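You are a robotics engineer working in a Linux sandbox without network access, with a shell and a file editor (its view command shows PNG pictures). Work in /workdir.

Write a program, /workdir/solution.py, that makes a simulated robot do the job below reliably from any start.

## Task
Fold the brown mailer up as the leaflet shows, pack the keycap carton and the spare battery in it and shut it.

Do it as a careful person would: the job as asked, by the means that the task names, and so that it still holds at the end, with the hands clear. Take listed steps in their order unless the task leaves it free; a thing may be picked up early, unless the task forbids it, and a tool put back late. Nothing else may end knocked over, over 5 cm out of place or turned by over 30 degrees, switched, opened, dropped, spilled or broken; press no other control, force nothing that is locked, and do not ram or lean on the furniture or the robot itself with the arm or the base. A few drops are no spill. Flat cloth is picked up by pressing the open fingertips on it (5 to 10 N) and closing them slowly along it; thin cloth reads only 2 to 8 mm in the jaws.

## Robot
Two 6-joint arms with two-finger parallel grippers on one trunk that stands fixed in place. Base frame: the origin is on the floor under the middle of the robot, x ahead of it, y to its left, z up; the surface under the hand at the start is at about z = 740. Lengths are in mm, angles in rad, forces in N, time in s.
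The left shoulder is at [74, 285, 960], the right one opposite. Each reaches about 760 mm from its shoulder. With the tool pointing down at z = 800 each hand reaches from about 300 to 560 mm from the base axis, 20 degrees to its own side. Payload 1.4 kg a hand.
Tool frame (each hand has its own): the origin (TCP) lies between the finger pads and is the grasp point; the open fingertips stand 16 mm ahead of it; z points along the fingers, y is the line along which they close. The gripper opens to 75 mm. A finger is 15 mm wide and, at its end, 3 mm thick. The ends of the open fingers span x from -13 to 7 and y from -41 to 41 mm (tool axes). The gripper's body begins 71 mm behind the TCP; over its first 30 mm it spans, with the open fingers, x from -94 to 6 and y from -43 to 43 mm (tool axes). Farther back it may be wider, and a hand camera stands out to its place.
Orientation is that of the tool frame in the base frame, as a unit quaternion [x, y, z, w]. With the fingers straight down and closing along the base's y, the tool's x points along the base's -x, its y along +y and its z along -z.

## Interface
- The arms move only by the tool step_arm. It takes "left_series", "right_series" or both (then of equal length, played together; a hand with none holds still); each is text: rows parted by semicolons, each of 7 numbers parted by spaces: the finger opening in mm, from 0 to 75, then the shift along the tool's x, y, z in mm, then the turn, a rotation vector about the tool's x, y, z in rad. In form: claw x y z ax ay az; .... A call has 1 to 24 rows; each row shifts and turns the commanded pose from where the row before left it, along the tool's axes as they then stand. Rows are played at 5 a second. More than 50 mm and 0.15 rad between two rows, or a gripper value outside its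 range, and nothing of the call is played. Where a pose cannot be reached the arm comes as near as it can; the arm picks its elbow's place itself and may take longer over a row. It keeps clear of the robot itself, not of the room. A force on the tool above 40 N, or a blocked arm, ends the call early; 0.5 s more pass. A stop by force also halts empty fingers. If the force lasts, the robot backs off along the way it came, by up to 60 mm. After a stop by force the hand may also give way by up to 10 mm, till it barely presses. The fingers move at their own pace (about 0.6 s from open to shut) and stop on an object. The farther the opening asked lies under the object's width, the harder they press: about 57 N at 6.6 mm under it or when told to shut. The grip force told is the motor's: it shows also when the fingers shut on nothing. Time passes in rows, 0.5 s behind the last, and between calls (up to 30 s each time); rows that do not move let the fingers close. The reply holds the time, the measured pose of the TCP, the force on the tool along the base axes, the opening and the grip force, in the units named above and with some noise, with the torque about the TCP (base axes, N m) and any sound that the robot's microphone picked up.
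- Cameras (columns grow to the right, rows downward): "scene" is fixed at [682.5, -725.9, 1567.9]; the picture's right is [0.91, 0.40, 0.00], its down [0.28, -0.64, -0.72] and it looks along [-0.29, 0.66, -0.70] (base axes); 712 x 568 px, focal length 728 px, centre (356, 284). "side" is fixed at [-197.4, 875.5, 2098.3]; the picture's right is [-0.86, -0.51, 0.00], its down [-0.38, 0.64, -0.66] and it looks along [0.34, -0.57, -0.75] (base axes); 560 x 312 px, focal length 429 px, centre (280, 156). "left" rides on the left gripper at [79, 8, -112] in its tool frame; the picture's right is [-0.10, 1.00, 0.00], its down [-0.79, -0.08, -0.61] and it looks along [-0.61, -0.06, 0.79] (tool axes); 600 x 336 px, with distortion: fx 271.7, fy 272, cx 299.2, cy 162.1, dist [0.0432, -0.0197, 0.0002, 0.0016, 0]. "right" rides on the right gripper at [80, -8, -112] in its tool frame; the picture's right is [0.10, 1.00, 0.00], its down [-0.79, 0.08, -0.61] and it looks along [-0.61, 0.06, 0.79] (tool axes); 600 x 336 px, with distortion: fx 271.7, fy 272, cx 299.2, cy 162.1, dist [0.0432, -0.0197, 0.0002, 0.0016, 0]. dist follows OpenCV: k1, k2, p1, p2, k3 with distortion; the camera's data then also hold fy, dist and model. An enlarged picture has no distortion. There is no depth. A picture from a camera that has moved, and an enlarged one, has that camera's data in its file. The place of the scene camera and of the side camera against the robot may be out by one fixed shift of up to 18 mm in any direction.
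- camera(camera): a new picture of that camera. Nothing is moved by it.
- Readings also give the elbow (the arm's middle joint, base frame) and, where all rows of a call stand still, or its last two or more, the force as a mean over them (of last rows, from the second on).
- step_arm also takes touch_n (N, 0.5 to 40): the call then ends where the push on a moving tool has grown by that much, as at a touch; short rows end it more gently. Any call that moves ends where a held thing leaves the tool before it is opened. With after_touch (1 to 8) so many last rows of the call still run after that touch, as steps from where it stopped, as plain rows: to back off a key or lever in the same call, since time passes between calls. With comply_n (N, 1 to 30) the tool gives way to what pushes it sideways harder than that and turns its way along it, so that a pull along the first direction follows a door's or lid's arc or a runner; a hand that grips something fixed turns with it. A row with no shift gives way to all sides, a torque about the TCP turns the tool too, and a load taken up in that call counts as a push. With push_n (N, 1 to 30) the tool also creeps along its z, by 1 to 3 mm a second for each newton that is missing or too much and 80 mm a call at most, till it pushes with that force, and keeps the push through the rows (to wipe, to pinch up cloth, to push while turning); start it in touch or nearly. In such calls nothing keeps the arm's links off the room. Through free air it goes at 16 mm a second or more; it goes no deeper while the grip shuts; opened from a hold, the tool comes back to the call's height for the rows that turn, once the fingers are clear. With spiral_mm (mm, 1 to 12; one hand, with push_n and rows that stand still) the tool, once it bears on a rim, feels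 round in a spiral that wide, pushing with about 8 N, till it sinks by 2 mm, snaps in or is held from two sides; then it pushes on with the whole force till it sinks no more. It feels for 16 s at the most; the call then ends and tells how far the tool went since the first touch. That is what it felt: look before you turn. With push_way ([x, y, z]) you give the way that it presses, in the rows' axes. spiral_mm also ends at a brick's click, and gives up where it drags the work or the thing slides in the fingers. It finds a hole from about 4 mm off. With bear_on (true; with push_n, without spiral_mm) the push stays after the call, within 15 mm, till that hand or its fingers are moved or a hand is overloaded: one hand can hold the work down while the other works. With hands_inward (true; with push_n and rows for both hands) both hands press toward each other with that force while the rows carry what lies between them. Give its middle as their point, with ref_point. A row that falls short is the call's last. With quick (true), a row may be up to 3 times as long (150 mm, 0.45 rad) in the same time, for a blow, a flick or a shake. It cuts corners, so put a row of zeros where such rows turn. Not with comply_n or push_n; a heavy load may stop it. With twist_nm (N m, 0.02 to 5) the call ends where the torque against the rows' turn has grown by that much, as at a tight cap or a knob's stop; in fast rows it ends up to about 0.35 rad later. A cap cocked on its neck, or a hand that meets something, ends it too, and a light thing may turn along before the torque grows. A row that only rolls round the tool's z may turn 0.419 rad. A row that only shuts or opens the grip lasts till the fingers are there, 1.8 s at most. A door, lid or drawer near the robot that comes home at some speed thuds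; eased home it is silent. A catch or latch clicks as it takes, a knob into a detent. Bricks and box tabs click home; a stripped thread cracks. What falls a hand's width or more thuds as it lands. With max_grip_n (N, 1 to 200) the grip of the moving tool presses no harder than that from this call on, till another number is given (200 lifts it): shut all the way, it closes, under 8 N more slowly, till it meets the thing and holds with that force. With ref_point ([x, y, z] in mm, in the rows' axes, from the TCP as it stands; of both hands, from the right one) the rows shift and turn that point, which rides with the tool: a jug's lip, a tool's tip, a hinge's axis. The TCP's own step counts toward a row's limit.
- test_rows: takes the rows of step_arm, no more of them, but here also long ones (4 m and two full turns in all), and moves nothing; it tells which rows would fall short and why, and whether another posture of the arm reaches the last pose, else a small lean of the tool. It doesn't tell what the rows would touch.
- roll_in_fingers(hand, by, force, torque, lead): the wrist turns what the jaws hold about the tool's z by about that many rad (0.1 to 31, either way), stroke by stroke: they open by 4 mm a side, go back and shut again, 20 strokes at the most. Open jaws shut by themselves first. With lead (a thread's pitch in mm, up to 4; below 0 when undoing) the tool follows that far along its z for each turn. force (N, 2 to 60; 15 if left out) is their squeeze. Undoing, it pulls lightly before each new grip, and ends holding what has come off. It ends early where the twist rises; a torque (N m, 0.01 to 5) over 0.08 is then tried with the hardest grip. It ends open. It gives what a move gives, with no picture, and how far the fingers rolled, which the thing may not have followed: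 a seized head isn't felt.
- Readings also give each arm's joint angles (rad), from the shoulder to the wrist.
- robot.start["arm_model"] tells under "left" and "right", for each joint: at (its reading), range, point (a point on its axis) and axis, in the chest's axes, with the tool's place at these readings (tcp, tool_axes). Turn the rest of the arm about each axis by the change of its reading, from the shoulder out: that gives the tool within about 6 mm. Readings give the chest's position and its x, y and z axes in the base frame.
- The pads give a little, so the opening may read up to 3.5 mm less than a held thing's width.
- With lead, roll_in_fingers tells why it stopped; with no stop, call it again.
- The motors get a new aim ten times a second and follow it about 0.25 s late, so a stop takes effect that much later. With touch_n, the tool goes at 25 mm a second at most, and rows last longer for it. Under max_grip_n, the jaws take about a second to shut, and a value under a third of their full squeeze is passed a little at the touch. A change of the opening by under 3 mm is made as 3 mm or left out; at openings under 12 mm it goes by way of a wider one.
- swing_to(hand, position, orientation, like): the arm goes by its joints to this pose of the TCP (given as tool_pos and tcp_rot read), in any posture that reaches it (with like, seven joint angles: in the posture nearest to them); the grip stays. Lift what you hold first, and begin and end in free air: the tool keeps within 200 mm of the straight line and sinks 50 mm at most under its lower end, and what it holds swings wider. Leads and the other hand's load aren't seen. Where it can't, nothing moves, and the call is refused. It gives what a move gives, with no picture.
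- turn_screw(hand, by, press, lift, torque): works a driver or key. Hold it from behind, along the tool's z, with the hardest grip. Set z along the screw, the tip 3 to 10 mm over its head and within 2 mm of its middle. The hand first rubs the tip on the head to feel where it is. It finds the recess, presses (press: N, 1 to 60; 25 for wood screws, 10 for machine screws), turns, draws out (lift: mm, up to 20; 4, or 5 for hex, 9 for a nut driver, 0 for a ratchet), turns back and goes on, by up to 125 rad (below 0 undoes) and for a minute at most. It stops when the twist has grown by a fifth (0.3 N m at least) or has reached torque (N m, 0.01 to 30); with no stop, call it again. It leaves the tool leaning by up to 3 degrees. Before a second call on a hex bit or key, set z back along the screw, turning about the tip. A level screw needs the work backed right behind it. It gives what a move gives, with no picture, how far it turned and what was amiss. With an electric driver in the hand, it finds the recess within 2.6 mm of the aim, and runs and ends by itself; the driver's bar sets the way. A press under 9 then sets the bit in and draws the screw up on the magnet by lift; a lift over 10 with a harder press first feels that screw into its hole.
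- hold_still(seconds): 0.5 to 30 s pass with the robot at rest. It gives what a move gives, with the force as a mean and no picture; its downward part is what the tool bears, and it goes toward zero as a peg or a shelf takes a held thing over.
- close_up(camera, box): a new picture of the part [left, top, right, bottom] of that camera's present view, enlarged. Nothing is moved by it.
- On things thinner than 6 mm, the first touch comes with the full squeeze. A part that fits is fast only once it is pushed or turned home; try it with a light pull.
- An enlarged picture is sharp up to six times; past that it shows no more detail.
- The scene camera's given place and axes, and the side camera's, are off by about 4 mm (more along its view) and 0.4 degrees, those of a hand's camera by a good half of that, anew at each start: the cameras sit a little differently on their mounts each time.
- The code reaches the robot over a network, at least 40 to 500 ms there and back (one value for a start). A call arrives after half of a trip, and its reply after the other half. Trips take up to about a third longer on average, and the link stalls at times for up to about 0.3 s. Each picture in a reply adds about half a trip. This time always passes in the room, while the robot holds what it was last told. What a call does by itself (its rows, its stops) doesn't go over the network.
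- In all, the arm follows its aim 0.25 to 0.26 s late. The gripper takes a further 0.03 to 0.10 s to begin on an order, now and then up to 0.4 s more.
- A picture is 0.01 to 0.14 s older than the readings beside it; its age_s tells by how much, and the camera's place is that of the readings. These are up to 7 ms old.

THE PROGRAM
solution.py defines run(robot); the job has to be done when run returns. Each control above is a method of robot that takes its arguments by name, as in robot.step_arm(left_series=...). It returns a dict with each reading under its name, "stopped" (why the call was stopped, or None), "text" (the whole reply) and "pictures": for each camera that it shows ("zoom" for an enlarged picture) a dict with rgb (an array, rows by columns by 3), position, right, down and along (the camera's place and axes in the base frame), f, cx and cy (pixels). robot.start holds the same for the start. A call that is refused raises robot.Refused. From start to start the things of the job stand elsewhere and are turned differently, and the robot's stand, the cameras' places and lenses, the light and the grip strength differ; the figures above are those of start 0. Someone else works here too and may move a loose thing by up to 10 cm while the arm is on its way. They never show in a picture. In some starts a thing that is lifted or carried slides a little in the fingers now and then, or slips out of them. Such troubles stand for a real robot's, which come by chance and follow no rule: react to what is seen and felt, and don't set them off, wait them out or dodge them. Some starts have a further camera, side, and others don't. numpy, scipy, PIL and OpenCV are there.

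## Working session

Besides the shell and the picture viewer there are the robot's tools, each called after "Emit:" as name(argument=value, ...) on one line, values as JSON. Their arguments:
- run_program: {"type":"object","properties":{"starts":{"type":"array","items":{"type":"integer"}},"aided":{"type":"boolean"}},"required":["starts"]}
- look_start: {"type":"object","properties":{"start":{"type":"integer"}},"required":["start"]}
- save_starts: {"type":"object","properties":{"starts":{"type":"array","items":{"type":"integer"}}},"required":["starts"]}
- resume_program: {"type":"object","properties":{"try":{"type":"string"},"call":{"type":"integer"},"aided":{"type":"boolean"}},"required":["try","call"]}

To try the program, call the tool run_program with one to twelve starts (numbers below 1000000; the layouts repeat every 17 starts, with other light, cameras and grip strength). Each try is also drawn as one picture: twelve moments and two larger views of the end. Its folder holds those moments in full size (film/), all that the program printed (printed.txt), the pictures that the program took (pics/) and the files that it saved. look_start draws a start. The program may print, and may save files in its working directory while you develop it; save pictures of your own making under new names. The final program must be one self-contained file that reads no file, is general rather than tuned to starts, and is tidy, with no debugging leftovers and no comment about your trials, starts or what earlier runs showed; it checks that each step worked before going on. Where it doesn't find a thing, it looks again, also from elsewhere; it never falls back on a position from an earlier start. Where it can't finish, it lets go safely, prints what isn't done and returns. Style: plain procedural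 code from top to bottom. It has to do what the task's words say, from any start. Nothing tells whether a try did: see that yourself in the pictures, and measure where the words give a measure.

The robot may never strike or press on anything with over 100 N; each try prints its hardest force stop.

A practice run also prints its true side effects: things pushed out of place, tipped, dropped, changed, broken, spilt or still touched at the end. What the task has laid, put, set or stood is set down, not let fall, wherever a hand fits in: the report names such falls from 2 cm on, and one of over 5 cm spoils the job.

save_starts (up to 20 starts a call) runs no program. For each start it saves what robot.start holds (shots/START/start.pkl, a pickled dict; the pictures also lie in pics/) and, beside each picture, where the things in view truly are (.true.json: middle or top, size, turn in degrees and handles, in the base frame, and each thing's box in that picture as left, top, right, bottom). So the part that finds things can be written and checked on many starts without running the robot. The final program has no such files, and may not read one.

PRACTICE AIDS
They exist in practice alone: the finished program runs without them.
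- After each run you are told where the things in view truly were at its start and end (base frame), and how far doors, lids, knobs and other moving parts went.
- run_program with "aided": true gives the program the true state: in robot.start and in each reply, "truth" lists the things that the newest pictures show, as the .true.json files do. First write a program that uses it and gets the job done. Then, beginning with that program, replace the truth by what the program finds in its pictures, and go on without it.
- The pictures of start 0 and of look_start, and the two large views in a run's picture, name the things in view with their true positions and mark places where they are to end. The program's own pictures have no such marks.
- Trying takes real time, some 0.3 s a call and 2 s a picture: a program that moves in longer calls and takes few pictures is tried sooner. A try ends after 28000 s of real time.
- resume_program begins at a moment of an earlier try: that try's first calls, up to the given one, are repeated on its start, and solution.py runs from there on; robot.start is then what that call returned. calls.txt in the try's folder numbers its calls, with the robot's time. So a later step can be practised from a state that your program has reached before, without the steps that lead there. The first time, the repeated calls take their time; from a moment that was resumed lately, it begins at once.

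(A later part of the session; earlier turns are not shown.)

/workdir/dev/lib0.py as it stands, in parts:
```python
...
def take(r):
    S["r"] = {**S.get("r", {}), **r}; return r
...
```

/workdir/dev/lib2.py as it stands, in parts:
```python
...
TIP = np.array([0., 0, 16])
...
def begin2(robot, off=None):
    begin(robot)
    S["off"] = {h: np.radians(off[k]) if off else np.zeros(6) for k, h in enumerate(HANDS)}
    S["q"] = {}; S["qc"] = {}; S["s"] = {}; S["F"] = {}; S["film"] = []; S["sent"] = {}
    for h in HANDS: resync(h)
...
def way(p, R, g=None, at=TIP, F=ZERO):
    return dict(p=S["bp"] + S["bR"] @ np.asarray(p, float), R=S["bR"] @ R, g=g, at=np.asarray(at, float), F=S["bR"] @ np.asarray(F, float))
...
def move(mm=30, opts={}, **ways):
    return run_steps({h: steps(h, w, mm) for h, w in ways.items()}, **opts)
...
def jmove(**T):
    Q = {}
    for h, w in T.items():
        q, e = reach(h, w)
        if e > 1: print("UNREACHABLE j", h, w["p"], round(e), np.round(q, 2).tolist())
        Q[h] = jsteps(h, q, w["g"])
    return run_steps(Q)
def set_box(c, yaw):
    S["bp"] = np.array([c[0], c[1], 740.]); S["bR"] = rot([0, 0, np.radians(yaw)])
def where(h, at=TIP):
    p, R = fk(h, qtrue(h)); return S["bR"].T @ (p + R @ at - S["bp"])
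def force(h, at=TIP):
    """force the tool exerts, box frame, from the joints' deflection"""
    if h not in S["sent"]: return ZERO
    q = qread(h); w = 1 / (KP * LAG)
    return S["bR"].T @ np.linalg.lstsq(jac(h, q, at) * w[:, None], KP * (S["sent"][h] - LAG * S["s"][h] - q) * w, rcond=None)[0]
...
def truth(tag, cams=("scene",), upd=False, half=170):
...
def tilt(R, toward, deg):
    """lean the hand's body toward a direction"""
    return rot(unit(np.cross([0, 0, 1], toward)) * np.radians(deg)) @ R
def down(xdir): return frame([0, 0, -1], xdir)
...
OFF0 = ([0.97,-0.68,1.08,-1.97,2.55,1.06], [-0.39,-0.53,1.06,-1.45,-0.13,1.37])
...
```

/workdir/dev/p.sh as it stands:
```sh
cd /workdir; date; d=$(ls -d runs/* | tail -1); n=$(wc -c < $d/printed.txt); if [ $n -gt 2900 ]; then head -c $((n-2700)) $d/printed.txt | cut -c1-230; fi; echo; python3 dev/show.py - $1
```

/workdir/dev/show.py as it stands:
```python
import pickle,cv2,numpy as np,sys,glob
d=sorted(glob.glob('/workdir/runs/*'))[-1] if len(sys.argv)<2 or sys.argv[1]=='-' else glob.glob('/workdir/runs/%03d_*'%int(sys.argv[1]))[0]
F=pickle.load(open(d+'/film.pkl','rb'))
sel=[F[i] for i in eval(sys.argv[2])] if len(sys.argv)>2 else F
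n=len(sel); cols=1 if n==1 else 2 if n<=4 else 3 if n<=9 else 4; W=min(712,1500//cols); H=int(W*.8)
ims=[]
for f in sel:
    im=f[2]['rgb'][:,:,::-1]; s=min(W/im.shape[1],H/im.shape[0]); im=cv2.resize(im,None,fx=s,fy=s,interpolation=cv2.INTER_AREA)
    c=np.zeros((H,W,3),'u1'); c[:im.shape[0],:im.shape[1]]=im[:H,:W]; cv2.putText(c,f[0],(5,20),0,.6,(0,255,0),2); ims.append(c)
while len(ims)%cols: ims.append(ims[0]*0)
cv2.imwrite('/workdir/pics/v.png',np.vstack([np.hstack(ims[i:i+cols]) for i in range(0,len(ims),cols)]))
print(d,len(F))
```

Emit:
run_program(starts=[0], aided=true)

```text
start 0: the program ran to its end; ended at 132 s after 109 calls; force stops 0; side effects: spares box is still touched; picture: runs/017_start0/film.png
truly, at the start (base frame, mm): brown mailer middle [357.0, -96.0, 741.0], turned -88.0 degrees; keycap carton middle [335.0, -398.0, 748.0], turned -5.0 degrees; brown mailer inside top [361.0, -96.0, 743.0], turned -88.0 degrees; spare battery middle [322.0, 237.0, 749.0], turned -27.0 degrees; brown mailer left front ear middle [271.0, 10.0, 741.0], turned to -0.0 degrees (shut 90.0, open 0.0); brown mailer left outer wall middle [354.0, 23.0, 741.0], turned to -0.0 degrees (shut 90.0, open 0.0); brown mailer left wall top middle [353.0, 56.0, 741.0], turned to 0.0 degrees (shut 90.0, open 0.0); brown mailer left inner wall middle [352.0, 90.0, 741.0], turned to 0.0 degrees (shut 90.0, open 0.0); brown mailer front wall middle [273.0, -99.0, 741.0], turned to 0.0 degrees (shut 90.0, open 0.0); brown mailer left back ear middle [437.0, 15.0, 741.0], turned to 0.0 degrees (shut 90.0, open 0.0); brown mailer back wall middle [442.0, -94.0, 741.0], turned to -0.0 degrees (shut 90.0, open 0.0); brown mailer right front ear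 middle [277.0, -207.0, 741.0], turned to -0.0 degrees (shut 90.0, open 0.0); brown mailer left lid wing middle [522.0, 8.0, 741.0], turned to 0.0 degrees (shut 90.0, open 0.0); brown mailer right outer wall middle [360.0, -215.0, 741.0], turned to -0.0 degrees (shut 90.0, open 0.0); brown mailer lid middle [524.0, -92.0, 741.0], turned to -0.0 degrees (shut 90.0, open 0.0); brown mailer right back ear middle [443.0, -203.0, 741.0], turned to 0.0 degrees (shut 90.0, open 0.0)
truly, at the end (base frame, mm): brown mailer middle [395.0, -90.0, 741.0], turned -89.0 degrees; keycap carton middle [335.0, -398.0, 748.0], turned -5.0 degrees; brown mailer inside top [399.0, -90.0, 743.0], turned -89.0 degrees; spare battery middle [322.0, 237.0, 749.0], turned -27.0 degrees; brown mailer back wall middle [480.0, -88.0, 741.0], turned to 0.0 degrees (shut 90.0, open 0.0); brown mailer front wall middle [311.0, -92.0, 747.0], turned to 10.1 degrees (shut 90.0, open 0.0); brown mailer right front ear middle [315.0, -200.0, 747.0], turned to 0.5 degrees (shut 90.0, open 0.0); brown mailer right outer wall middle [398.0, -209.0, 742.0], turned to 0.1 degrees (shut 90.0, open 0.0); brown mailer right back ear middle [481.0, -196.0, 742.0], turned to 0.1 degrees (shut 90.0, open 0.0); brown mailer left outer wall middle [392.0, 29.0, 742.0], turned to 0.0 degrees (shut 90.0, open 0.0); brown mailer left back ear middle [476.0, 21.0, 742.0], turned to 0.3 degrees (shut 90.0, open 0.0); brown mailer right wall top middle [399.0, -242.0, 742.0], turned to -0.0 degrees (shut 90.0, open 0.0); brown mailer left front ear middle [310.0, 17.0, 747.0], turned to 0.0 degrees (shut 90.0, open 0.0); brown mailer lid middle [563.0, -85.0, 742.0], turned to 0.0 degrees (shut 90.0, open 0.0); brown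 mailer left wall top middle [391.0, 63.0, 742.0], turned to -0.0 degrees (shut 90.0, open 0.0); brown mailer right inner wall middle [400.0, -276.0, 742.0], turned to -0.0 degrees (shut 90.0, open 0.0)
truly, parts that move: brown mailer left front ear turns from 90 (shut) to 0 (open) degrees: -0 at the start, -0 to -0 on the way, 0 at the end; brown mailer left outer wall turns from 90 (shut) to 0 (open) degrees: -0 at the start, -0 to 0.1 on the way, 0 at the end; brown mailer left wall top turns from 90 (shut) to 0 (open) degrees: 0 at the start, 0 to 0 on the way, -0 at the end; brown mailer left inner wall turns from 90 (shut) to 0 (open) degrees: 0 at the start, 0 to 0 on the way, 0 at the end; brown mailer front wall turns from 90 (shut) to 0 (open) degrees: 0 at the start, 0 to 29 on the way, 10.1 at the end; brown mailer left back ear turns from 90 (shut) to 0 (open) degrees: 0 at the start, 0 to 0.3 on the way, 0.3 at the end; brown mailer back wall turns from 90 (shut) to 0 (open) degrees: -0 at the start, -0 to 3.1 on the way, 0 at the end; brown mailer right front ear turns from 90 (shut) to 0 (open) degrees: -0 at the start, -0 to 0.5 on the way, 0.5 at the end
  a5: FW [3.9] [  43.2 -110.     2.2] [-0.2  6.9  2.6]
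    a10: FW [8.5] [  43.4 -109.4    7.3] [-0.1  7.2  3.8]
    a16: FW [13.4] [  43.4 -108.4   12.4] [0.  7.3 4.4]
    a24: FW [19.2] [  43.9 -106.7   18.8] [0.4 7.2 5.1]
STOP None ['left hand out of reach, approached as far as the arm can: row 9 (row 9: the arm would meet the other arm; short by 4.0 mm and 0.017 rad)']
STOP None ['right hand out of reach, approached as far as the arm can: row 1 (row 1: the arm would meet the other arm; short by 8.0 mm and 0.035 rad)']
pad lean 3 roll -15 f 7: push [ 40.9 -92.7   5.1] [  0.8   4.4 -11.5]
    a5: FW [-0.0] [ 39.9 -86.6   5.3] [-1.8  3.5  2.2]
STOP stopped in row 4 (left hand): the arm was blocked; the commanded pose is now the measured one []
pad lean 12 roll 0 f 7: push [  42.  -111.1    0.3] [-0.1  7.1 -6.1]
    a5: FW [4.9] [  41.9 -109.9    2.5] [-0.4  6.7  2.6]
    a10: FW [10.5] [  42.  -109.     8.2] [-0.4  6.9  3. ]
    a16: FW [15.4] [  42.  -107.9   13.2] [-0.5  6.9  3. ]
    a24: FW [22.2] [  42.2 -105.6   20.1] [-0.4  6.9  4.5]
out lean 0 roll 0 f 7: push [  42.8 -112.4   -0.6] [-0.2  6.9 -5.6]
    a5: FW [6.9] [  42.8 -111.     2.7] [-0.6  7.   1.7]
    a10: FW [12.5] [  42.9 -110.     8.5] [-0.6  7.2  1.9]
    a16: FW [17.4] [  42.9 -108.8   13.4] [-0.6  7.1  2.5]
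    a24: FW [23.5] [  43.1 -106.6   19.3] [-0.7  6.9  3.8]
out lean 8 roll 0 f 7: push [  42.9 -111.3    0.5] [-0.2  7.2 -6.9]
    a5: FW [6.8] [  42.9 -110.     3.1] [-0.5  6.5  1.7]
    a10: FW [12.1] [  43.  -109.     8.6] [-0.6  6.9  1.8]
    a16: FW [17.2] [  42.8 -107.6   13.4] [-0.6  6.6  2.3]
    a24: FW [24.0] [  42.9 -105.1   20.5] [-0.7  6.2  3.8]
out lean -5 roll 0 f 7: push [  42.6 -113.5   -0.4] [-0.1  7.2 -5.9]
    a5: FW [9.1] [  42.4 -112.     3.4] [-0.4  7.2  1.1]
    a10: FW [14.8] [  42.8 -110.6    9. ] [-0.5  7.5  1.8]
    a16: FW [20.2] [  42.6 -108.7   14.6] [-0.5  7.4  1.8]
    a24: FW [25.7] [  42.7 -106.6   20.1] [-0.6  7.3  3. ]
STOP stopped in row 12 (left hand): the arm was blocked; the commanded pose is now the measured one []
out lean 8 roll 0 f 12: push [  43.7 -114.6    0.9] [  0.6  13.7 -12.6]
    a5: FW [20.1] [ 36.3 -71.7  17. ] [-1.6  4.7  0.8]
    a10: FW [24.3] [ 35.5 -67.2  23.8] [-1.8  3.9  2. ]
    a16: FW [25.5] [ 35.2 -66.3  27.9] [-1.7  3.4  2. ]
    a24: FW [29.0] [ 35.2 -63.9  33.4] [-1.6  2.3  2.9]
[end t=132] box [-6.6 36.7  1. ] yaw -89 tilt 0 FW=10 | L [11.4 39.2 -2.5] [ -0.   -1.5 -20.5] R [  41.2 -119.6   14.4] [-0.3 -1.8  1.9]
```

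```bash
cd /workdir; sh dev/p.sh
```

```text
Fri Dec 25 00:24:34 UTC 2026
pad lean 3 roll 0 f 7: push [  43.2 -112.3   -0.5] [-0.1  6.7 -6.1]
    a5: FW [2.9] [  43.  -110.8    3.1] [-0.3  6.8  2.7]
    a10: FW [8.7] [  43.3 -110.3    9.3] [-0.3  7.1  2.7]
    a16: FW [13.1] [  43.3 -109.2   14.4] [-0.4  7.4  2.5]
    a24: FW [17.1] [  43.1 -107.9   20.2] [-0.4  7.4  3.2]
STOP None ['left hand out of reach, approached as far as the arm can: row 10 (row 10: the arm would meet the other arm; short by 12.0 mm and 0.052 rad)', 'right hand out of reach, approached as far as the arm can: row 10 (row 10: 
STOP None ['right hand out of reach, approached as far as the arm can: row 1 (row 1: the arm would meet the other arm; short by 33.0 mm and 0.105 rad)']
pad lean 3 roll 0 f 12: push [  41.6 -109.8    0.8] [  0.5  11.3 -13.1]
    a5: FW [1.4] [  41.6 -109.7    0.9] [-0.8 12.2  6.6]
STOP stopped in row 4 (left hand): the arm was blocked; the commanded pose is now the measured one []
pad lean 3 roll 0 f 4: push [  42.  -112.3   -0.6] [-0.   4.2 -5.5]
    a5: FW [3.6] [  43.9 -111.5    2.6] [-0.5  4.2  2.7]
    a10: FW [8.6] [  43.8 -111.1    7.9] [-0.6 

/workdir/runs/017_start0 1
```

```bash
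cd /workdir; cat > dev/e9.py <<'EOF'
def run(robot):
    begin2(robot, OFF0); set_box([358.5, -97.5], -88.6)
    RL = tilt(down([-.3, -1, 0]), [-1, .3, 0], 35); PL = [15, 28, 2]
    X = 42; L = 61; u = np.array([0, -1., 0])
    K = lambda f: way(PL, RL, 0, F=[0, -f, -15])
    R = tilt(down([1, 0, 0]), u, 5); at = TIP + [0, -np.sign(-R[1, 1]) * 2.5, 0]
    T = lambda r, z, f=0, fz=0, R=R: way([X, -54 - r, z], R, 0, at, [0, f, fz])
    def A(a, r, fr, ft, dz=0, R=R):
        c, s = np.cos(np.radians(a)), np.sin(np.radians(a)); return T(r * c, r * s + dz, fr * c + ft * s, ft * c - fr * s, R)
    jmove(left=way([15, 28, 60], RL, 0), right=T(L + 7, 30))
    move(left=[way([15, 28, 15], RL), dict(way(PL, RL), mm=5), K(0)])
    move(right=[T(L + 7, 8), dict(T(L + 7, -1), mm=4), dict(T(L - 1, -1), mm=4), dict(T(L - 2, -1, 6), n=3), dict(T(L - 2, -1, 6, -6), n=2)], left=[dict(K(0), n=6), dict(K(3), n=3)])
    print("push", where("right", at), force("right", at))
    move(right=[A(a, L - 3, 6, min(3.5, a / 3), -1) for a in (4, 10, 20, 35, 50)], mm=3)
    truth("pass1", ("right",))
    move(right=[T(L - 10, 45), T(L + 8, 30), T(L + 8, 3)], mm=12)
    truth("rest", ("right",))
    move(right=[T(L, 3, 3), A(35, L + 3, 3, 3, -18), A(50, L + 4, 2, 3.5, -18), A(70, L + 5, 1, 4, -20)], mm=5)
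    truth("70", ("right",))
    for a in (90, 105, 120):
        move(right=[A(a, 43, 0, 4.5)], mm=5); truth("%d" % a, ("right",))
    move(left=[way(PL, RL), way([15, 40, 15], RL), way([15, 120, 15], RL), way([15, 120, 2], RL), way([15, 120, 2], RL, F=[0, -2, -12])])
    truth("moved", ("right", "scene"))
    for a in (135, 150, 165, 178):
        move(right=[A(a, 45, 0, 5.5, 3)], mm=5); truth("%d" % a, ("right",))
    move(right=[A(178, 45, 0, 12, 3)]); truth("hard", ("right", "scene"))
    move(right=[A(a, 45, 0, 2, 3) for a in (160, 135, 110)] + [A(90, 45, 0, 0), T(20, 45), T(20, 80)], mm=8)
    truth("rest", ("right", "scene"))
EOF
cat dev/lib0.py dev/lib2.py dev/st0.py dev/e9.py > solution.py
```

```text
(no output)
```

Emit:
run_program(starts=[0], aided=true)

```text
start 0: the program ran to its end; ended at 40 s after 32 calls; force stops 0; side effects: spares box back is still touched; picture: runs/018_start0/film.png
truly, at the start (base frame, mm): brown mailer middle [357.0, -96.0, 741.0], turned -88.0 degrees; keycap carton middle [335.0, -398.0, 748.0], turned -5.0 degrees; brown mailer inside top [361.0, -96.0, 743.0], turned -88.0 degrees; spare battery middle [322.0, 237.0, 749.0], turned -27.0 degrees; brown mailer left front ear middle [271.0, 10.0, 741.0], turned to -0.0 degrees (shut 90.0, open 0.0); brown mailer left outer wall middle [354.0, 23.0, 741.0], turned to -0.0 degrees (shut 90.0, open 0.0); brown mailer left wall top middle [353.0, 56.0, 741.0], turned to 0.0 degrees (shut 90.0, open 0.0); brown mailer left inner wall middle [352.0, 90.0, 741.0], turned to 0.0 degrees (shut 90.0, open 0.0); brown mailer front wall middle [273.0, -99.0, 741.0], turned to 0.0 degrees (shut 90.0, open 0.0); brown mailer left back ear middle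 [437.0, 15.0, 741.0], turned to 0.0 degrees (shut 90.0, open 0.0); brown mailer back wall middle [442.0, -94.0, 741.0], turned to -0.0 degrees (shut 90.0, open 0.0); brown mailer right front ear middle [277.0, -207.0, 741.0], turned to -0.0 degrees (shut 90.0, open 0.0); brown mailer left lid wing middle [522.0, 8.0, 741.0], turned to 0.0 degrees (shut 90.0, open 0.0); brown mailer right outer wall middle [360.0, -215.0, 741.0], turned to -0.0 degrees (shut 90.0, open 0.0); brown mailer lid middle [524.0, -92.0, 741.0], turned to -0.0 degrees (shut 90.0, open 0.0); brown mailer right back ear middle [443.0, -203.0, 741.0], turned to 0.0 degrees (shut 90.0, open 0.0)
truly, at the end (base frame, mm): brown mailer middle [357.0, -97.0, 741.0], turned -88.0 degrees; keycap carton middle [335.0, -398.0, 748.0], turned -5.0 degrees; brown mailer inside top [361.0, -97.0, 743.0], turned -88.0 degrees; spare battery middle [322.0, 237.0, 749.0], turned -27.0 degrees; brown mailer back wall middle [442.0, -94.0, 741.0], turned to -0.0 degrees (shut 90.0, open 0.0); brown mailer lid middle [524.0, -92.0, 742.0], turned to 0.2 degrees (shut 90.0, open 0.0); brown mailer left back ear middle [437.0, 14.0, 742.0], turned to 0.1 degrees (shut 90.0, open 0.0); brown mailer front wall middle [273.0, -99.0, 742.0], turned to 0.0 degrees (shut 90.0, open 0.0); brown mailer left lid wing middle [522.0, 7.0, 742.0], turned to 0.0 degrees (shut 90.0, open 0.0); brown mailer right front ear middle [277.0, -208.0, 742.0], turned to 0.0 degrees (shut 90.0, open 0.0); brown mailer right back ear middle [443.0, -203.0, 742.0], turned to 0.1 degrees (shut 90.0, open 0.0); brown mailer right lid wing middle [528.0, -191.0, 742.0], turned to 0.0 degrees (shut 90.0, open 0.0); brown mailer left outer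 wall middle [353.0, 22.0, 742.0], turned to 0.0 degrees (shut 90.0, open 0.0); brown mailer right outer wall middle [360.0, -216.0, 742.0], turned to 0.0 degrees (shut 90.0, open 0.0); brown mailer tuck flap middle [603.0, -90.0, 742.0], turned to 0.0 degrees (shut 90.0, open 0.0); brown mailer right wall top middle [361.0, -250.0, 742.0], turned to -0.0 degrees (shut 90.0, open 0.0)
truly, parts that move: brown mailer left front ear turns from 90 (shut) to 0 (open) degrees: -0 at the start, -0 to -0 on the way, 0 at the end; brown mailer left outer wall turns from 90 (shut) to 0 (open) degrees: -0 at the start, -0 to -0 on the way, 0 at the end; brown mailer left wall top turns from 90 (shut) to 0 (open) degrees: 0 at the start, 0 to 0 on the way, -0 at the end; brown mailer left inner wall turns from 90 (shut) to 0 (open) degrees: 0 at the start, 0 to 0 on the way, 0 at the end; brown mailer front wall turns from 90 (shut) to 0 (open) degrees: 0 at the start, 0 to 0 on the way, 0 at the end; brown mailer left back ear turns from 90 (shut) to 0 (open) degrees: 0 at the start, 0 to 0.1 on the way, 0.1 at the end; brown mailer back wall turns from 90 (shut) to 0 (open) degrees: -0 at the start, -0 to -0 on the way, -0 at the end; brown mailer right front ear turns from 90 (shut) to 0 (open) degrees: -0 at the start, -0 to -0 on the way, 0 at the end
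STOP None ["right hand out of reach, approached as far as the arm can: row 16 (row 16: the arm would meet the robot's body; short by 6.0 mm and 0.017 rad)"]
push [  42.2 -112.7    0.3] [ 0.2  5.8 -6.2]
[pass1 t=14] box [-1.5 -1.5  1. ] yaw -88 tilt 0  | L [16.9 25.7  1.2] [ -0.4  -3.  -14.4] R [ 26.9 -51.8  54.5] [-0.1 -0.1 -0.9]
[rest t=16] box [-1.5 -1.5  1. ] yaw -88 tilt 0  | L [17.  25.7  1.2] [ -0.4  -3.  -14.4] R [  46.2 -125.7    3.1] [-0.6 -0.5  1.2]
[70 t=20] box [-1.5 -1.5  1. ] yaw -88 tilt 0  | L [16.9 25.7  1.2] [ -0.2  -2.9 -14.5] R [ 32.8 -50.2  49.4] [-0.1 -0.4  0.7]
[90 t=21] box [-1.5 -1.5  1. ] yaw -88 tilt 0  | L [17.  25.7  1.2] [ -0.3  -2.9 -14.6] R [ 32.7 -24.5  51.1] [-0.2 -0.4  1.2]
[105 t=23] box [-1.5 -1.5  1. ] yaw -88 tilt 0  | L [17.  25.6  1.2] [ -0.3  -2.9 -14.6] R [ 32.8 -15.3  48.8] [-0.  -0.2  0.3]
[120 t=24] box [-1.5 -1.5  1. ] yaw -88 tilt 0  | L [17.  25.6  1.2] [ -0.3  -2.9 -14.6] R [35.2 -9.7 42.1] [-0.3  0.1 -0.5]
UNREACHABLE left [ 15. 120.  15.] 34 [0.58, 1.4, 0.53, 0.99, 0.99, 0.38]
UNREACHABLE left [ 15. 120.   2.] 34 [0.58, 1.42, 0.53, 0.97, 0.99, 0.38]
UNREACHABLE left [ 15. 120.   2.] 40 [0.58, 1.62, 0.13, 1.17, 0.99, 0.38]
STOP None ["left hand out of reach, approached as far as the arm can: row 14 (row 14: the arm can't take that pose from this posture; short by 18.0 mm and 0.052 rad)"]
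[moved t=28] box [-0.5 -1.5  2. ] yaw -88 tilt 0  | L [-1.8 91.2  2.5] [ -3.1  -4.8 -11.4] R [35.1 -9.3 42.2] [-0.2 -0.  -0.6]
[135 t=30] box [-0.5 -1.5  2. ] yaw -88 tilt 0  | L [-1.1 92.3  2.6] [ -3.8  -5.4 -11.6] R [36.4 -2.1 36.9] [-0.3 -0.1  0. ]
[150 t=31] box [-0.5 -1.5  2. ] yaw -88 tilt 0  | L [-1.1 92.1  2.4] [ -3.7  -5.3 -11.8] R [38.4 -3.7 24.3] [-0.2 -0.  -0.5]
[165 t=32] box [-0.5 -1.5  2. ] yaw -88 tilt 0  | L [-1.1 92.2  2.5] [ -3.3  -5.1 -12. ] R [39.2 -7.6  9.6] [ 0.  -0.3  0.1]
[178 t=34] box [-0.5 -1.5  1. ] yaw -88 tilt 0  | L [-1.1 92.2  2.5] [ -3.3  -5.1 -12. ] R [ 41.3 -13.9   2.2] [ 0.3 -0.1 -2.8]
[hard t=35] box [-0.5 -1.5  1. ] yaw -88 tilt 0  | L [-1.1 92.2  2.4] [ -3.3  -5.1 -11.9] R [ 41.  -14.4   1.5] [ 0.3  0.1 -9.3]
[rest t=40] box [-0.5 -1.5  1. ] yaw -88 tilt 0  | L [-1.1 92.1  2.5] [ -3.7  -5.3 -11.8] R [ 41.4 -76.4  82. ] [ 0.3  0.2 -1.8]
```

```bash
cd /workdir; sh dev/p.sh "[0,1,2,3,5,7,9,11,13,14,15]"
```

```text
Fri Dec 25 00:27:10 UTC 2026

/workdir/runs/018_start0 16
```

View /workdir/pics/v.png

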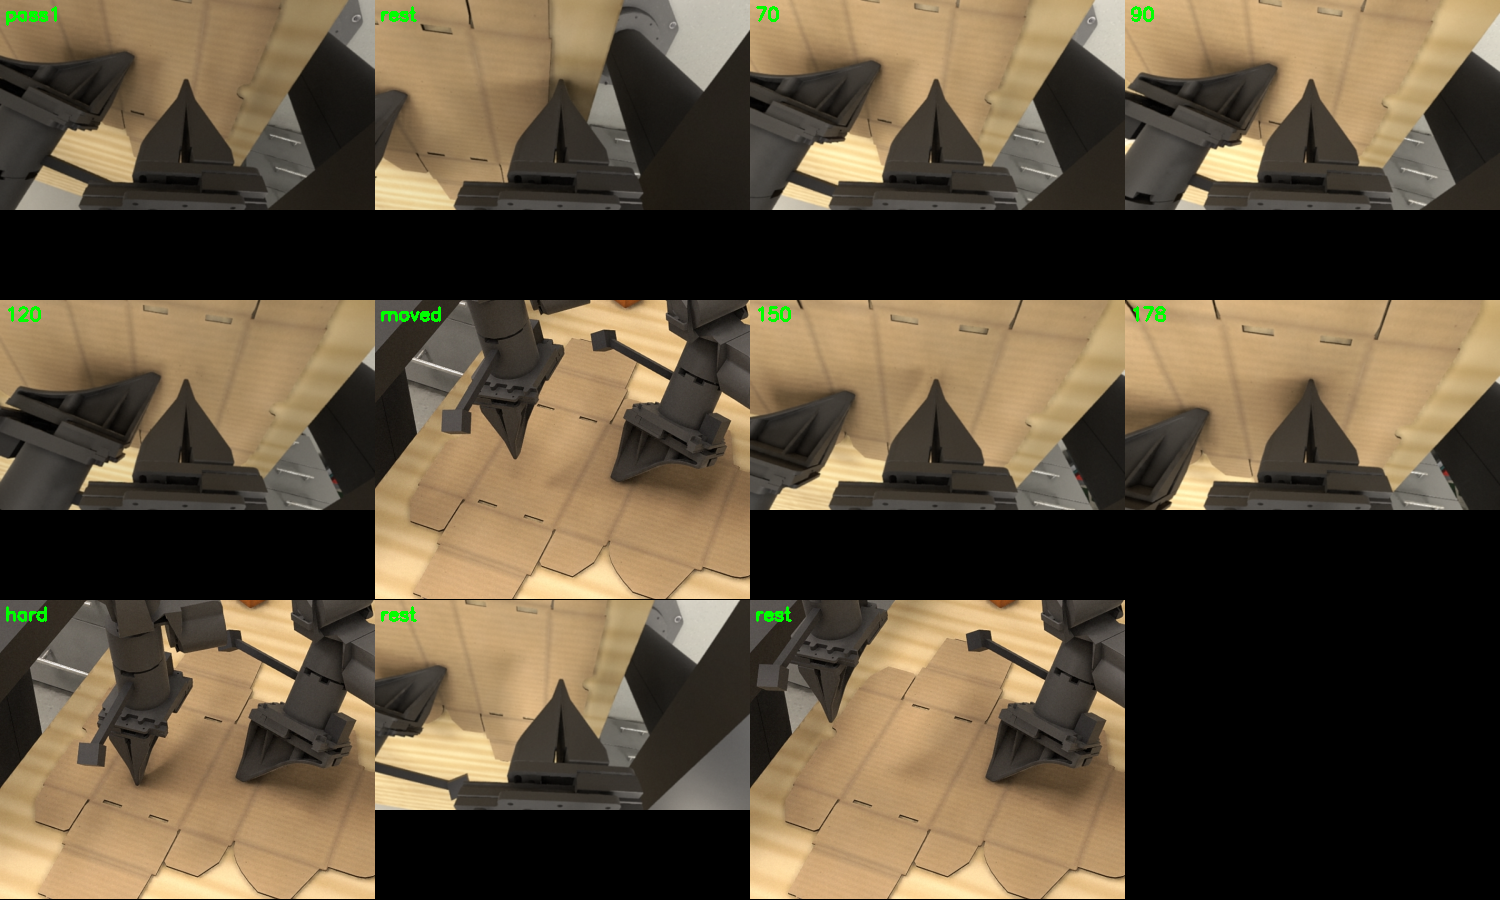

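```bash
cd /workdir; cat > dev/e9.py <<'EOF'
def run(robot):
    begin2(robot, OFF0); set_box([358.5, -97.5], -88.6)
    RL = tilt(down([-.3, -1, 0]), [-1, .3, 0], 35); PL = [10, 34, 2]
    X = 45; L = 61; u = np.array([0, -1., 0])
    K = lambda f: way(PL, RL, 0, F=[0, -f, -15])
    jmove(left=way([10, 34, 60], RL, 0))
    move(left=[way([10, 34, 15], RL), dict(way(PL, RL), mm=5), K(0), K(3)])
    for face, lean, roll, g, f, fd in [("pad", 4, 0, 56, 6, 7), ("pad", 4, 0, 56, 6, 2), ("pad", 4, 0, 56, 4, 7), ("pad", 4, 0, 56, 6, 12), ("pad", 4, 15, 56, 6, 7), ("pad", 4, -12, 56, 6, 7), ("pad", 4, 30, 56, 6, 7), ("pad", 10, 0, 30, 6, 7),
                                       ("out", 0, 0, 0, 6, 7), ("out", 0, 0, 0, 6, 12), ("out", -3, 0, 20, 6, 7), ("out", 0, 15, 0, 6, 7), ("out", 9, 0, 0, 6, 12), ("pad", 4, 0, 56, 6, 7)]:
        R = tilt(tilt(down([1, 0, 0]), [1, 0, 0], roll), u, lean); sy = np.sign(-R[1, 1])
        at = TIP + ([0, sy * g / 2, 0] if face == "pad" else [0, -sy * (g / 2 + 2.5), 0])
        T = lambda r, z, f=0, fz=0: way([X, -54 - r, z], R, g, at, [0, f, fz])
        jmove(right=T(L + 5, 15))
        move(right=[T(L + 5, 6), dict(T(L + 5, -1), mm=4), dict(T(L - 1, -1), mm=4), dict(T(L - 2, -1, f), n=3), dict(T(L - 2, -1, f, -fd), n=3)])
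        z0 = where("right", at)
        s = "%s lean %d roll %d f %d fd %d: push %s %s" % (face, lean, roll, f, fd, z0, force("right", at))
        move(right=[dict(T(L - 2, -1, f, 0), n=3), dict(T(L - 3, 8, f, 2), n=5)])
        r = take(robot.camera(camera="right")); fw = [t["now"] for t in r["truth"] if t["name"].endswith("front wall")][0]
        z1 = where("right", at)
        print(s, "FW %.1f slip %.1f" % (fw, z1[2] - z0[2] - 61 * np.radians(fw)), z1, force("right", at))
        move(right=[T(L + 5, 15)], mm=12)
    truth("end")
EOF
cat dev/lib0.py dev/lib2.py dev/st0.py dev/e9.py > solution.py
```

```text
(no output)
```

Emit:
run_program(starts=[0], aided=true)

```text
start 0: the program ran to its end; ended at 112 s after 73 calls; force stops 0; side effects: spares box is still touched; picture: runs/019_start0/film.png
truly, at the start (base frame, mm): brown mailer middle [357.0, -96.0, 741.0], turned -88.0 degrees; keycap carton middle [335.0, -398.0, 748.0], turned -5.0 degrees; brown mailer inside top [361.0, -96.0, 743.0], turned -88.0 degrees; spare battery middle [322.0, 237.0, 749.0], turned -27.0 degrees; brown mailer left front ear middle [271.0, 10.0, 741.0], turned to -0.0 degrees (shut 90.0, open 0.0); brown mailer left outer wall middle [354.0, 23.0, 741.0], turned to -0.0 degrees (shut 90.0, open 0.0); brown mailer left wall top middle [353.0, 56.0, 741.0], turned to 0.0 degrees (shut 90.0, open 0.0); brown mailer left inner wall middle [352.0, 90.0, 741.0], turned to 0.0 degrees (shut 90.0, open 0.0); brown mailer front wall middle [273.0, -99.0, 741.0], turned to 0.0 degrees (shut 90.0, open 0.0); brown mailer left back ear middle [437.0, 15.0, 741.0], turned to 0.0 degrees (shut 90.0, open 0.0); brown mailer back wall middle [442.0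, -94.0, 741.0], turned to -0.0 degrees (shut 90.0, open 0.0); brown mailer right front ear middle [277.0, -207.0, 741.0], turned to -0.0 degrees (shut 90.0, open 0.0); brown mailer left lid wing middle [522.0, 8.0, 741.0], turned to 0.0 degrees (shut 90.0, open 0.0); brown mailer right outer wall middle [360.0, -215.0, 741.0], turned to -0.0 degrees (shut 90.0, open 0.0); brown mailer lid middle [524.0, -92.0, 741.0], turned to -0.0 degrees (shut 90.0, open 0.0); brown mailer right back ear middle [443.0, -203.0, 741.0], turned to 0.0 degrees (shut 90.0, open 0.0)
truly, at the end (base frame, mm): brown mailer middle [357.0, -97.0, 741.0], turned -88.0 degrees; keycap carton middle [335.0, -398.0, 748.0], turned -5.0 degrees; brown mailer inside top [361.0, -97.0, 743.0], turned -88.0 degrees; spare battery middle [322.0, 237.0, 749.0], turned -27.0 degrees; brown mailer back wall middle [442.0, -94.0, 742.0], turned to 0.1 degrees (shut 90.0, open 0.0); brown mailer front wall middle [273.0, -100.0, 741.0], turned to -0.0 degrees (shut 90.0, open 0.0); brown mailer right front ear middle [278.0, -209.0, 742.0], turned to 0.0 degrees (shut 90.0, open 0.0); brown mailer left back ear middle [437.0, 14.0, 742.0], turned to 0.0 degrees (shut 90.0, open 0.0); brown mailer right back ear middle [444.0, -203.0, 742.0], turned to 0.0 degrees (shut 90.0, open 0.0); brown mailer right outer wall middle [361.0, -216.0, 742.0], turned to 0.1 degrees (shut 90.0, open 0.0); brown mailer left outer wall middle [353.0, 22.0, 742.0], turned to 0.0 degrees (shut 90.0, open 0.0); brown mailer lid middle [525.0, -91.0, 742.0], turned to -0.0 degrees (shut 90.0, open 0.0); brown mailer right wall top middle [362.0, -250.0, 742.0], turned to -0.0 degrees (shut 90.0, open 0.0); brown mailer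 left wall top middle [352.0, 56.0, 742.0], turned to -0.0 degrees (shut 90.0, open 0.0); brown mailer left front ear middle [270.0, 9.0, 742.0], turned to 0.0 degrees (shut 90.0, open 0.0); brown mailer left lid wing middle [521.0, 8.0, 742.0], turned to 0.0 degrees (shut 90.0, open 0.0)
truly, parts that move: brown mailer left front ear turns from 90 (shut) to 0 (open) degrees: -0 at the start, -0 to -0 on the way, 0 at the end; brown mailer left outer wall turns from 90 (shut) to 0 (open) degrees: -0 at the start, -0 to -0 on the way, 0 at the end; brown mailer left wall top turns from 90 (shut) to 0 (open) degrees: 0 at the start, 0 to 0 on the way, -0 at the end; brown mailer left inner wall turns from 90 (shut) to 0 (open) degrees: 0 at the start, 0 to 0 on the way, 0 at the end; brown mailer front wall turns from 90 (shut) to 0 (open) degrees: 0 at the start, 0 to 8.8 on the way, -0 at the end; brown mailer left back ear turns from 90 (shut) to 0 (open) degrees: 0 at the start, 0 to 0 on the way, 0 at the end; brown mailer back wall turns from 90 (shut) to 0 (open) degrees: -0 at the start, -0 to 0.1 on the way, 0.1 at the end; brown mailer right front ear turns from 90 (shut) to 0 (open) degrees: -0 at the start, -0 to -0 on the way, 0 at the end
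pad lean 4 roll 0 f 6 fd 7: push [  45.8 -112.8   -0.2] [-0.   5.8 -7.4] FW 7.8 slip 0.6 [  46.1 -111.4    8.7] [-0.3  5.8  1.5]
pad lean 4 roll 0 f 6 fd 2: push [  44.4 -112.3   -0.1] [ 0.1  6.  -2.5] FW 7.7 slip 0.2 [  44.6 -111.3    8.3] [-0.   5.9  2.2]
pad lean 4 roll 0 f 4 fd 7: push [  44.5 -113.4   -0.6] [ 0.2  4.1 -7. ] FW 8.1 slip 1.1 [  44.7 -111.8    9.1] [0.1 4.  1.6]
pad lean 4 roll 0 f 6 fd 12: push [  45.4 -112.8   -0.6] [  0.1   5.9 -11.4] FW 8.6 slip 0.9 [  45.4 -111.4    9.5] [-0.   5.9  1.1]
pad lean 4 roll 15 f 6 fd 7: push [  46.5 -112.6    1. ] [-0.4  5.9 -9.3] FW 7.1 slip 0.5 [  46.  -110.9    9. ] [-0.4  5.9  0.4]
pad lean 4 roll -12 f 6 fd 7: push [  47.5 -112.7    1.1] [-0.2  5.8 -7.2] FW 7.0 slip 1.0 [  47.8 -111.6    9.6] [-0.5  5.8  1.4]
pad lean 4 roll 30 f 6 fd 7: push [  48.6 -112.9    1.9] [ -2.9   6.2 -14.3] FW 6.2 slip 0.9 [  47.4 -111.3    9.4] [-2.2  6.2 -3.9]
pad lean 10 roll 0 f 6 fd 7: push [  47.2 -112.9    0.2] [-0.2  5.9 -6.8] FW 7.7 slip 0.9 [  47.4 -111.4    9.3] [-0.5  6.1  1.6]
out lean 0 roll 0 f 6 fd 7: push [  46.9 -112.7    0.3] [-0.2  5.9 -6.9] FW 8.2 slip 0.8 [  47.1 -110.9    9.9] [-0.4  6.2  1.2]
out lean 0 roll 0 f 6 fd 12: push [  47.5 -113.2   -0.8] [ -0.3   5.8 -10.2] FW 8.4 slip 0.8 [  47.6 -111.2    9. ] [-0.6  6.1  2.1]
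out lean -3 roll 0 f 6 fd 7: push [  48.5 -113.9    0. ] [-0.4  6.1 -5.9] FW 7.7 slip 0.7 [  48.5 -112.1    8.9] [-0.6  6.   3.1]
out lean 0 roll 15 f 6 fd 7: push [  47.8 -112.5    1.1] [ -0.6   6.3 -10.3] FW 6.9 slip 1.4 [  47.1 -110.7    9.8] [-0.6  6.3 -0.9]
out lean 9 roll 0 f 6 fd 12: push [  46.1 -113.     0.3] [ -0.2   6.  -11.3] FW 8.2 slip 0.8 [  46.5 -110.7    9.9] [-0.5  6.   2.4]
pad lean 4 roll 0 f 6 fd 7: push [  46.9 -112.4   -0.5] [-0.2  6.  -6.5] FW 8.8 slip 0.6 [  47.  -110.8    9.5] [-0.4  5.9  1.6]
[end t=112] box [-0.5 -1.5  1. ] yaw -88 tilt 0  | L [ 8.7 29.5  1.2] [ -0.6  -3.3 -14.4] R [ 46.1 -90.7  19.6] [-0.2  0.2  0. ]
```

```bash
cd /workdir; sh dev/p.sh
```

```text
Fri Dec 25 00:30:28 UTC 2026

/workdir/runs/019_start0 1
```

```bash
cd /workdir; cat > dev/e9.py <<'EOF'
def run(robot):
    begin2(robot, OFF0); set_box([358.5, -97.5], -88.6)
    RL = tilt(down([-.3, -1, 0]), [-1, .3, 0], 35); PL = [15, 28, 2]
    X = 42; L = 61; u = np.array([0, -1., 0])
    K = lambda f: way(PL, RL, 0, F=[0, -f, -15])
    R = tilt(down([1, 0, 0]), u, 2); at = TIP + [0, -np.sign(-R[1, 1]) * 2.5, 0]
    T = lambda r, z, f=0, fz=0, R=R: way([X, -54 - r, z], R, 0, at, [0, f, fz])
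    def A(a, r, fr, ft, dz=0, R=R):
        c, s = np.cos(np.radians(a)), np.sin(np.radians(a)); return T(r * c, r * s + dz, fr * c + ft * s, ft * c - fr * s, R)
    jmove(left=way([15, 28, 60], RL, 0), right=T(L + 5, 30))
    move(left=[way([15, 28, 15], RL), dict(way(PL, RL), mm=5), K(0), K(3)])
    move(right=[T(L + 5, 6), dict(T(L + 5, -1), mm=4), dict(T(L - 1, -1), mm=4), dict(T(L - 2, -1, 6), n=3), dict(T(L - 2, -1, 6, -7), n=3)])
    print("push", where("right", at), force("right", at))
    move(right=[dict(T(L - 2, -1, 6, 0), n=3), dict(T(L - 3, 8, 6, 2), n=5)] + [A(a, L - 3, 6, 3, -1) for a in (20, 35, 50)], mm=2)
    truth("pass1", ("right",))
    move(right=[T(L - 10, 45), T(L + 6, 30), T(L + 6, 3)], mm=12)
    truth("rest", ("right",))
    move(right=[T(L, 3, 3), A(35, L + 3, 3, 3, -18), A(50, L + 4, 2, 3.5, -18), A(70, L + 5, 1, 4, -20)], mm=5)
    truth("70", ("right",))
    for a in (90, 105, 120):
        move(right=[A(a, 43, 0, 4.5)], mm=5); truth("%d" % a, ("right",))
    RL2 = tilt(down([-1, -.3, 0]), [-1, -.3, 0], 30)
    move(left=[way(PL, RL), way([5, 40, 15], RL), way([-30, 100, 15], RL2), way([-30, 100, 2], RL2), way([-30, 100, 2], RL2, F=[0, -2, -12])])
    truth("moved", ("right", "scene"))
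    for a in (135, 150, 165, 178):
        move(right=[A(a, 45, 0, 5.5, 3)], mm=5); truth("%d" % a, ("right",))
    move(right=[A(178, 45, 0, 12, 3)]); truth("hard", ("right", "scene"))
    move(right=[A(a, 45, 0, 2, 3) for a in (160, 135, 110)] + [A(90, 45, 0, 0), T(20, 45), T(20, 80)], mm=8)
    truth("rest", ("right", "scene"))
EOF
cat dev/lib0.py dev/lib2.py dev/st0.py dev/e9.py > solution.py
```

```text
(no output)
```

Emit:
run_program(starts=[0], aided=true)

```text
start 0: the program ran to its end; ended at 35 s after 33 calls; force stops 0; side effects: spares box is still touched; picture: runs/020_start0/film.png
truly, at the start (base frame, mm): brown mailer middle [357.0, -96.0, 741.0], turned -88.0 degrees; keycap carton middle [335.0, -398.0, 748.0], turned -5.0 degrees; brown mailer inside top [361.0, -96.0, 743.0], turned -88.0 degrees; spare battery middle [322.0, 237.0, 749.0], turned -27.0 degrees; brown mailer left front ear middle [271.0, 10.0, 741.0], turned to -0.0 degrees (shut 90.0, open 0.0); brown mailer left outer wall middle [354.0, 23.0, 741.0], turned to -0.0 degrees (shut 90.0, open 0.0); brown mailer left wall top middle [353.0, 56.0, 741.0], turned to 0.0 degrees (shut 90.0, open 0.0); brown mailer left inner wall middle [352.0, 90.0, 741.0], turned to 0.0 degrees (shut 90.0, open 0.0); brown mailer front wall middle [273.0, -99.0, 741.0], turned to 0.0 degrees (shut 90.0, open 0.0); brown mailer left back ear middle [437.0, 15.0, 741.0], turned to 0.0 degrees (shut 90.0, open 0.0); brown mailer back wall middle [442.0, -94.0, 741.0], turned to -0.0 degrees (shut 90.0, open 0.0); brown mailer right front ear middle [277.0, -207.0, 741.0], turned to -0.0 degrees (shut 90.0, open 0.0); brown mailer left lid wing middle [522.0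, 8.0, 741.0], turned to 0.0 degrees (shut 90.0, open 0.0); brown mailer right outer wall middle [360.0, -215.0, 741.0], turned to -0.0 degrees (shut 90.0, open 0.0); brown mailer lid middle [524.0, -92.0, 741.0], turned to -0.0 degrees (shut 90.0, open 0.0); brown mailer right back ear middle [443.0, -203.0, 741.0], turned to 0.0 degrees (shut 90.0, open 0.0)
truly, at the end (base frame, mm): brown mailer middle [357.0, -96.0, 741.0], turned -88.0 degrees; keycap carton middle [335.0, -398.0, 748.0], turned -5.0 degrees; brown mailer inside top [361.0, -96.0, 743.0], turned -88.0 degrees; spare battery middle [322.0, 237.0, 749.0], turned -27.0 degrees; brown mailer back wall middle [441.0, -94.0, 742.0], turned to 0.0 degrees (shut 90.0, open 0.0); brown mailer front wall middle [273.0, -99.0, 742.0], turned to 0.2 degrees (shut 90.0, open 0.0); brown mailer right outer wall middle [360.0, -215.0, 742.0], turned to 0.1 degrees (shut 90.0, open 0.0); brown mailer right front ear middle [277.0, -207.0, 742.0], turned to 0.0 degrees (shut 90.0, open 0.0); brown mailer right back ear middle [443.0, -203.0, 742.0], turned to 0.0 degrees (shut 90.0, open 0.0); brown mailer left back ear middle [437.0, 15.0, 742.0], turned to 0.0 degrees (shut 90.0, open 0.0); brown mailer left outer wall middle [354.0, 23.0, 742.0], turned to 0.0 degrees (shut 90.0, open 0.0); brown mailer right wall top middle [361.0, -249.0, 742.0], turned to -0.0 degrees (shut 90.0, open 0.0); brown mailer lid middle [524.0, -92.0, 742.0], turned to 0.0 degrees (shut 90.0, open 0.0); brown mailer right inner wall middle [362.0, -282.0, 742.0], turned to -0.0 degrees (shut 90.0, open 0.0); brown mailer left front ear middle [271.0, 10.0, 742.0], turned to 0.0 degrees (shut 90.0, open 0.0); brown mailer left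 wall top middle [353.0, 56.0, 742.0], turned to -0.0 degrees (shut 90.0, open 0.0)
truly, parts that move: brown mailer left front ear turns from 90 (shut) to 0 (open) degrees: -0 at the start, -0 to -0 on the way, 0 at the end; brown mailer left outer wall turns from 90 (shut) to 0 (open) degrees: -0 at the start, -0 to -0 on the way, 0 at the end; brown mailer left wall top turns from 90 (shut) to 0 (open) degrees: 0 at the start, 0 to 0 on the way, -0 at the end; brown mailer left inner wall turns from 90 (shut) to 0 (open) degrees: 0 at the start, 0 to 0 on the way, 0 at the end; brown mailer front wall turns from 90 (shut) to 0 (open) degrees: 0 at the start, 0 to 0.2 on the way, 0.2 at the end; brown mailer left back ear turns from 90 (shut) to 0 (open) degrees: 0 at the start, 0 to 0 on the way, 0 at the end; brown mailer back wall turns from 90 (shut) to 0 (open) degrees: -0 at the start, -0 to -0 on the way, 0 at the end; brown mailer right front ear turns from 90 (shut) to 0 (open) degrees: -0 at the start, -0 to -0 on the way, 0 at the end
.   0.   0.6]
[70 t=23] box [-1.5 -1.5  1. ] yaw -88 tilt 0  | L [12.9 25.   1.2] [ -0.1  -3.2 -14.1] R [ 30.6 -51.8  47.9] [ 0.3  0.6 -1.4]
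[90 t=25] box [-1.5 -1.5  1. ] yaw -88 tilt 0  | L [12.9 24.9  1.2] [  0.   -3.2 -14.2] R [ 30.6 -26.   47.9] [0.2 0.1 0.5]
[105 t=26] box [-1.5 -1.5  1. ] yaw -88 tilt 0  | L [12.9 24.8  1.2] [ -0.1  -3.3 -14.3] R [ 30.8 -16.8  45.8] [ 0.3  0.2 -0.2]
[120 t=28] box [-1.5 -1.5  1. ] yaw -88 tilt 0  | L [12.9 24.8  1.2] [ -0.1  -3.3 -14.3] R [ 34.2 -11.5  39. ] [ 0.1  0.1 -0.2]
STOP None ['left hand out of reach, approached as far as the arm can: row 1 (row 1: the arm would meet the other arm; short by 38.0 mm and 0.105 rad)']
[moved t=29] box [-1.5 -1.5  1. ] yaw -88 tilt 0  | L [13.  25.   1.4] [ -3.1   5.8 -37.3] R [ 34.2 -11.4  39. ] [ 0.1  0.1 -0.2]
STOP None ['right hand out of reach, approached as far as the arm can: row 1 (row 1: the arm would meet the other arm; short by 3.0 mm and 0.0 rad)']
[135 t=30] box [-1.5 -1.5  1. ] yaw -88 tilt 0  | L [13.  25.   1.4] [ -3.1   5.8 -37.3] R [ 34.2 -11.3  39. ] [ 1.3  1.2 -7.4]
STOP None ['right hand out of reach, approached as far as the arm can: row 1 (row 1: the arm would meet the other arm; short by 7.0 mm and 0.017 rad)']
[150 t=31] box [-1.5 -1.5  1. ] yaw -88 tilt 0  | L [13.  25.   1.4] [ -3.1   5.8 -37.3] R [ 34.2 -11.2  39. ] [  2.1   2.4 -15.5]
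STOP None ['right hand out of reach, approached as far as the arm can: row 1 (row 1: the arm would meet the other arm; short by 8.0 mm and 0.017 rad)']
[165 t=32] box [-1.5 -1.5  1. ] yaw -88 tilt 0  | L [13.  25.   1.4] [ -3.1   5.8 -37.3] R [ 34.1 -11.2  39.1] [  2.8   3.4 -23.4]
STOP None ['right hand out of reach, approached as far as the arm can: row 1 (row 1: the arm would meet the other arm; short by 7.0 mm and 0.017 rad)']
[178 t=33] box [-1.5 -1.5  1. ] yaw -88 tilt 0  | L [13.  25.   1.4] [ -3.1   5.8 -37.3] R [ 34.1 -11.1  39.1] [  3.3   4.  -29.6]
STOP None ['right hand out of reach, approached as far as the arm can: row 1 (row 1: the arm would meet the other arm; short by 21.0 mm and 0.052 rad)']
[hard t=34] box [-1.5 -1.5  1. ] yaw -88 tilt 0  | L [13.  25.   1.4] [ -3.1   5.7 -37.4] R [ 34.1 -11.   39.1] [  3.2   4.7 -36. ]
STOP None ['right hand out of reach, approached as far as the arm can: row 1 (row 1: the arm would meet the other arm; short by 10.0 mm and 0.035 rad)']
[rest t=35] box [-1.5 -1.5  1. ] yaw -88 tilt 0  | L [13.  25.   1.4] [ -3.1   5.7 -37.4] R [ 34.1 -11.   39.1] [ -7.  -16.7  46.2]
```

```bash
cd /workdir; sh dev/p.sh "[0,1,2,3,5,7,9,11,13,14,15]"
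```

```text
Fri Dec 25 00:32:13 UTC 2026

/workdir/runs/020_start0 16
```

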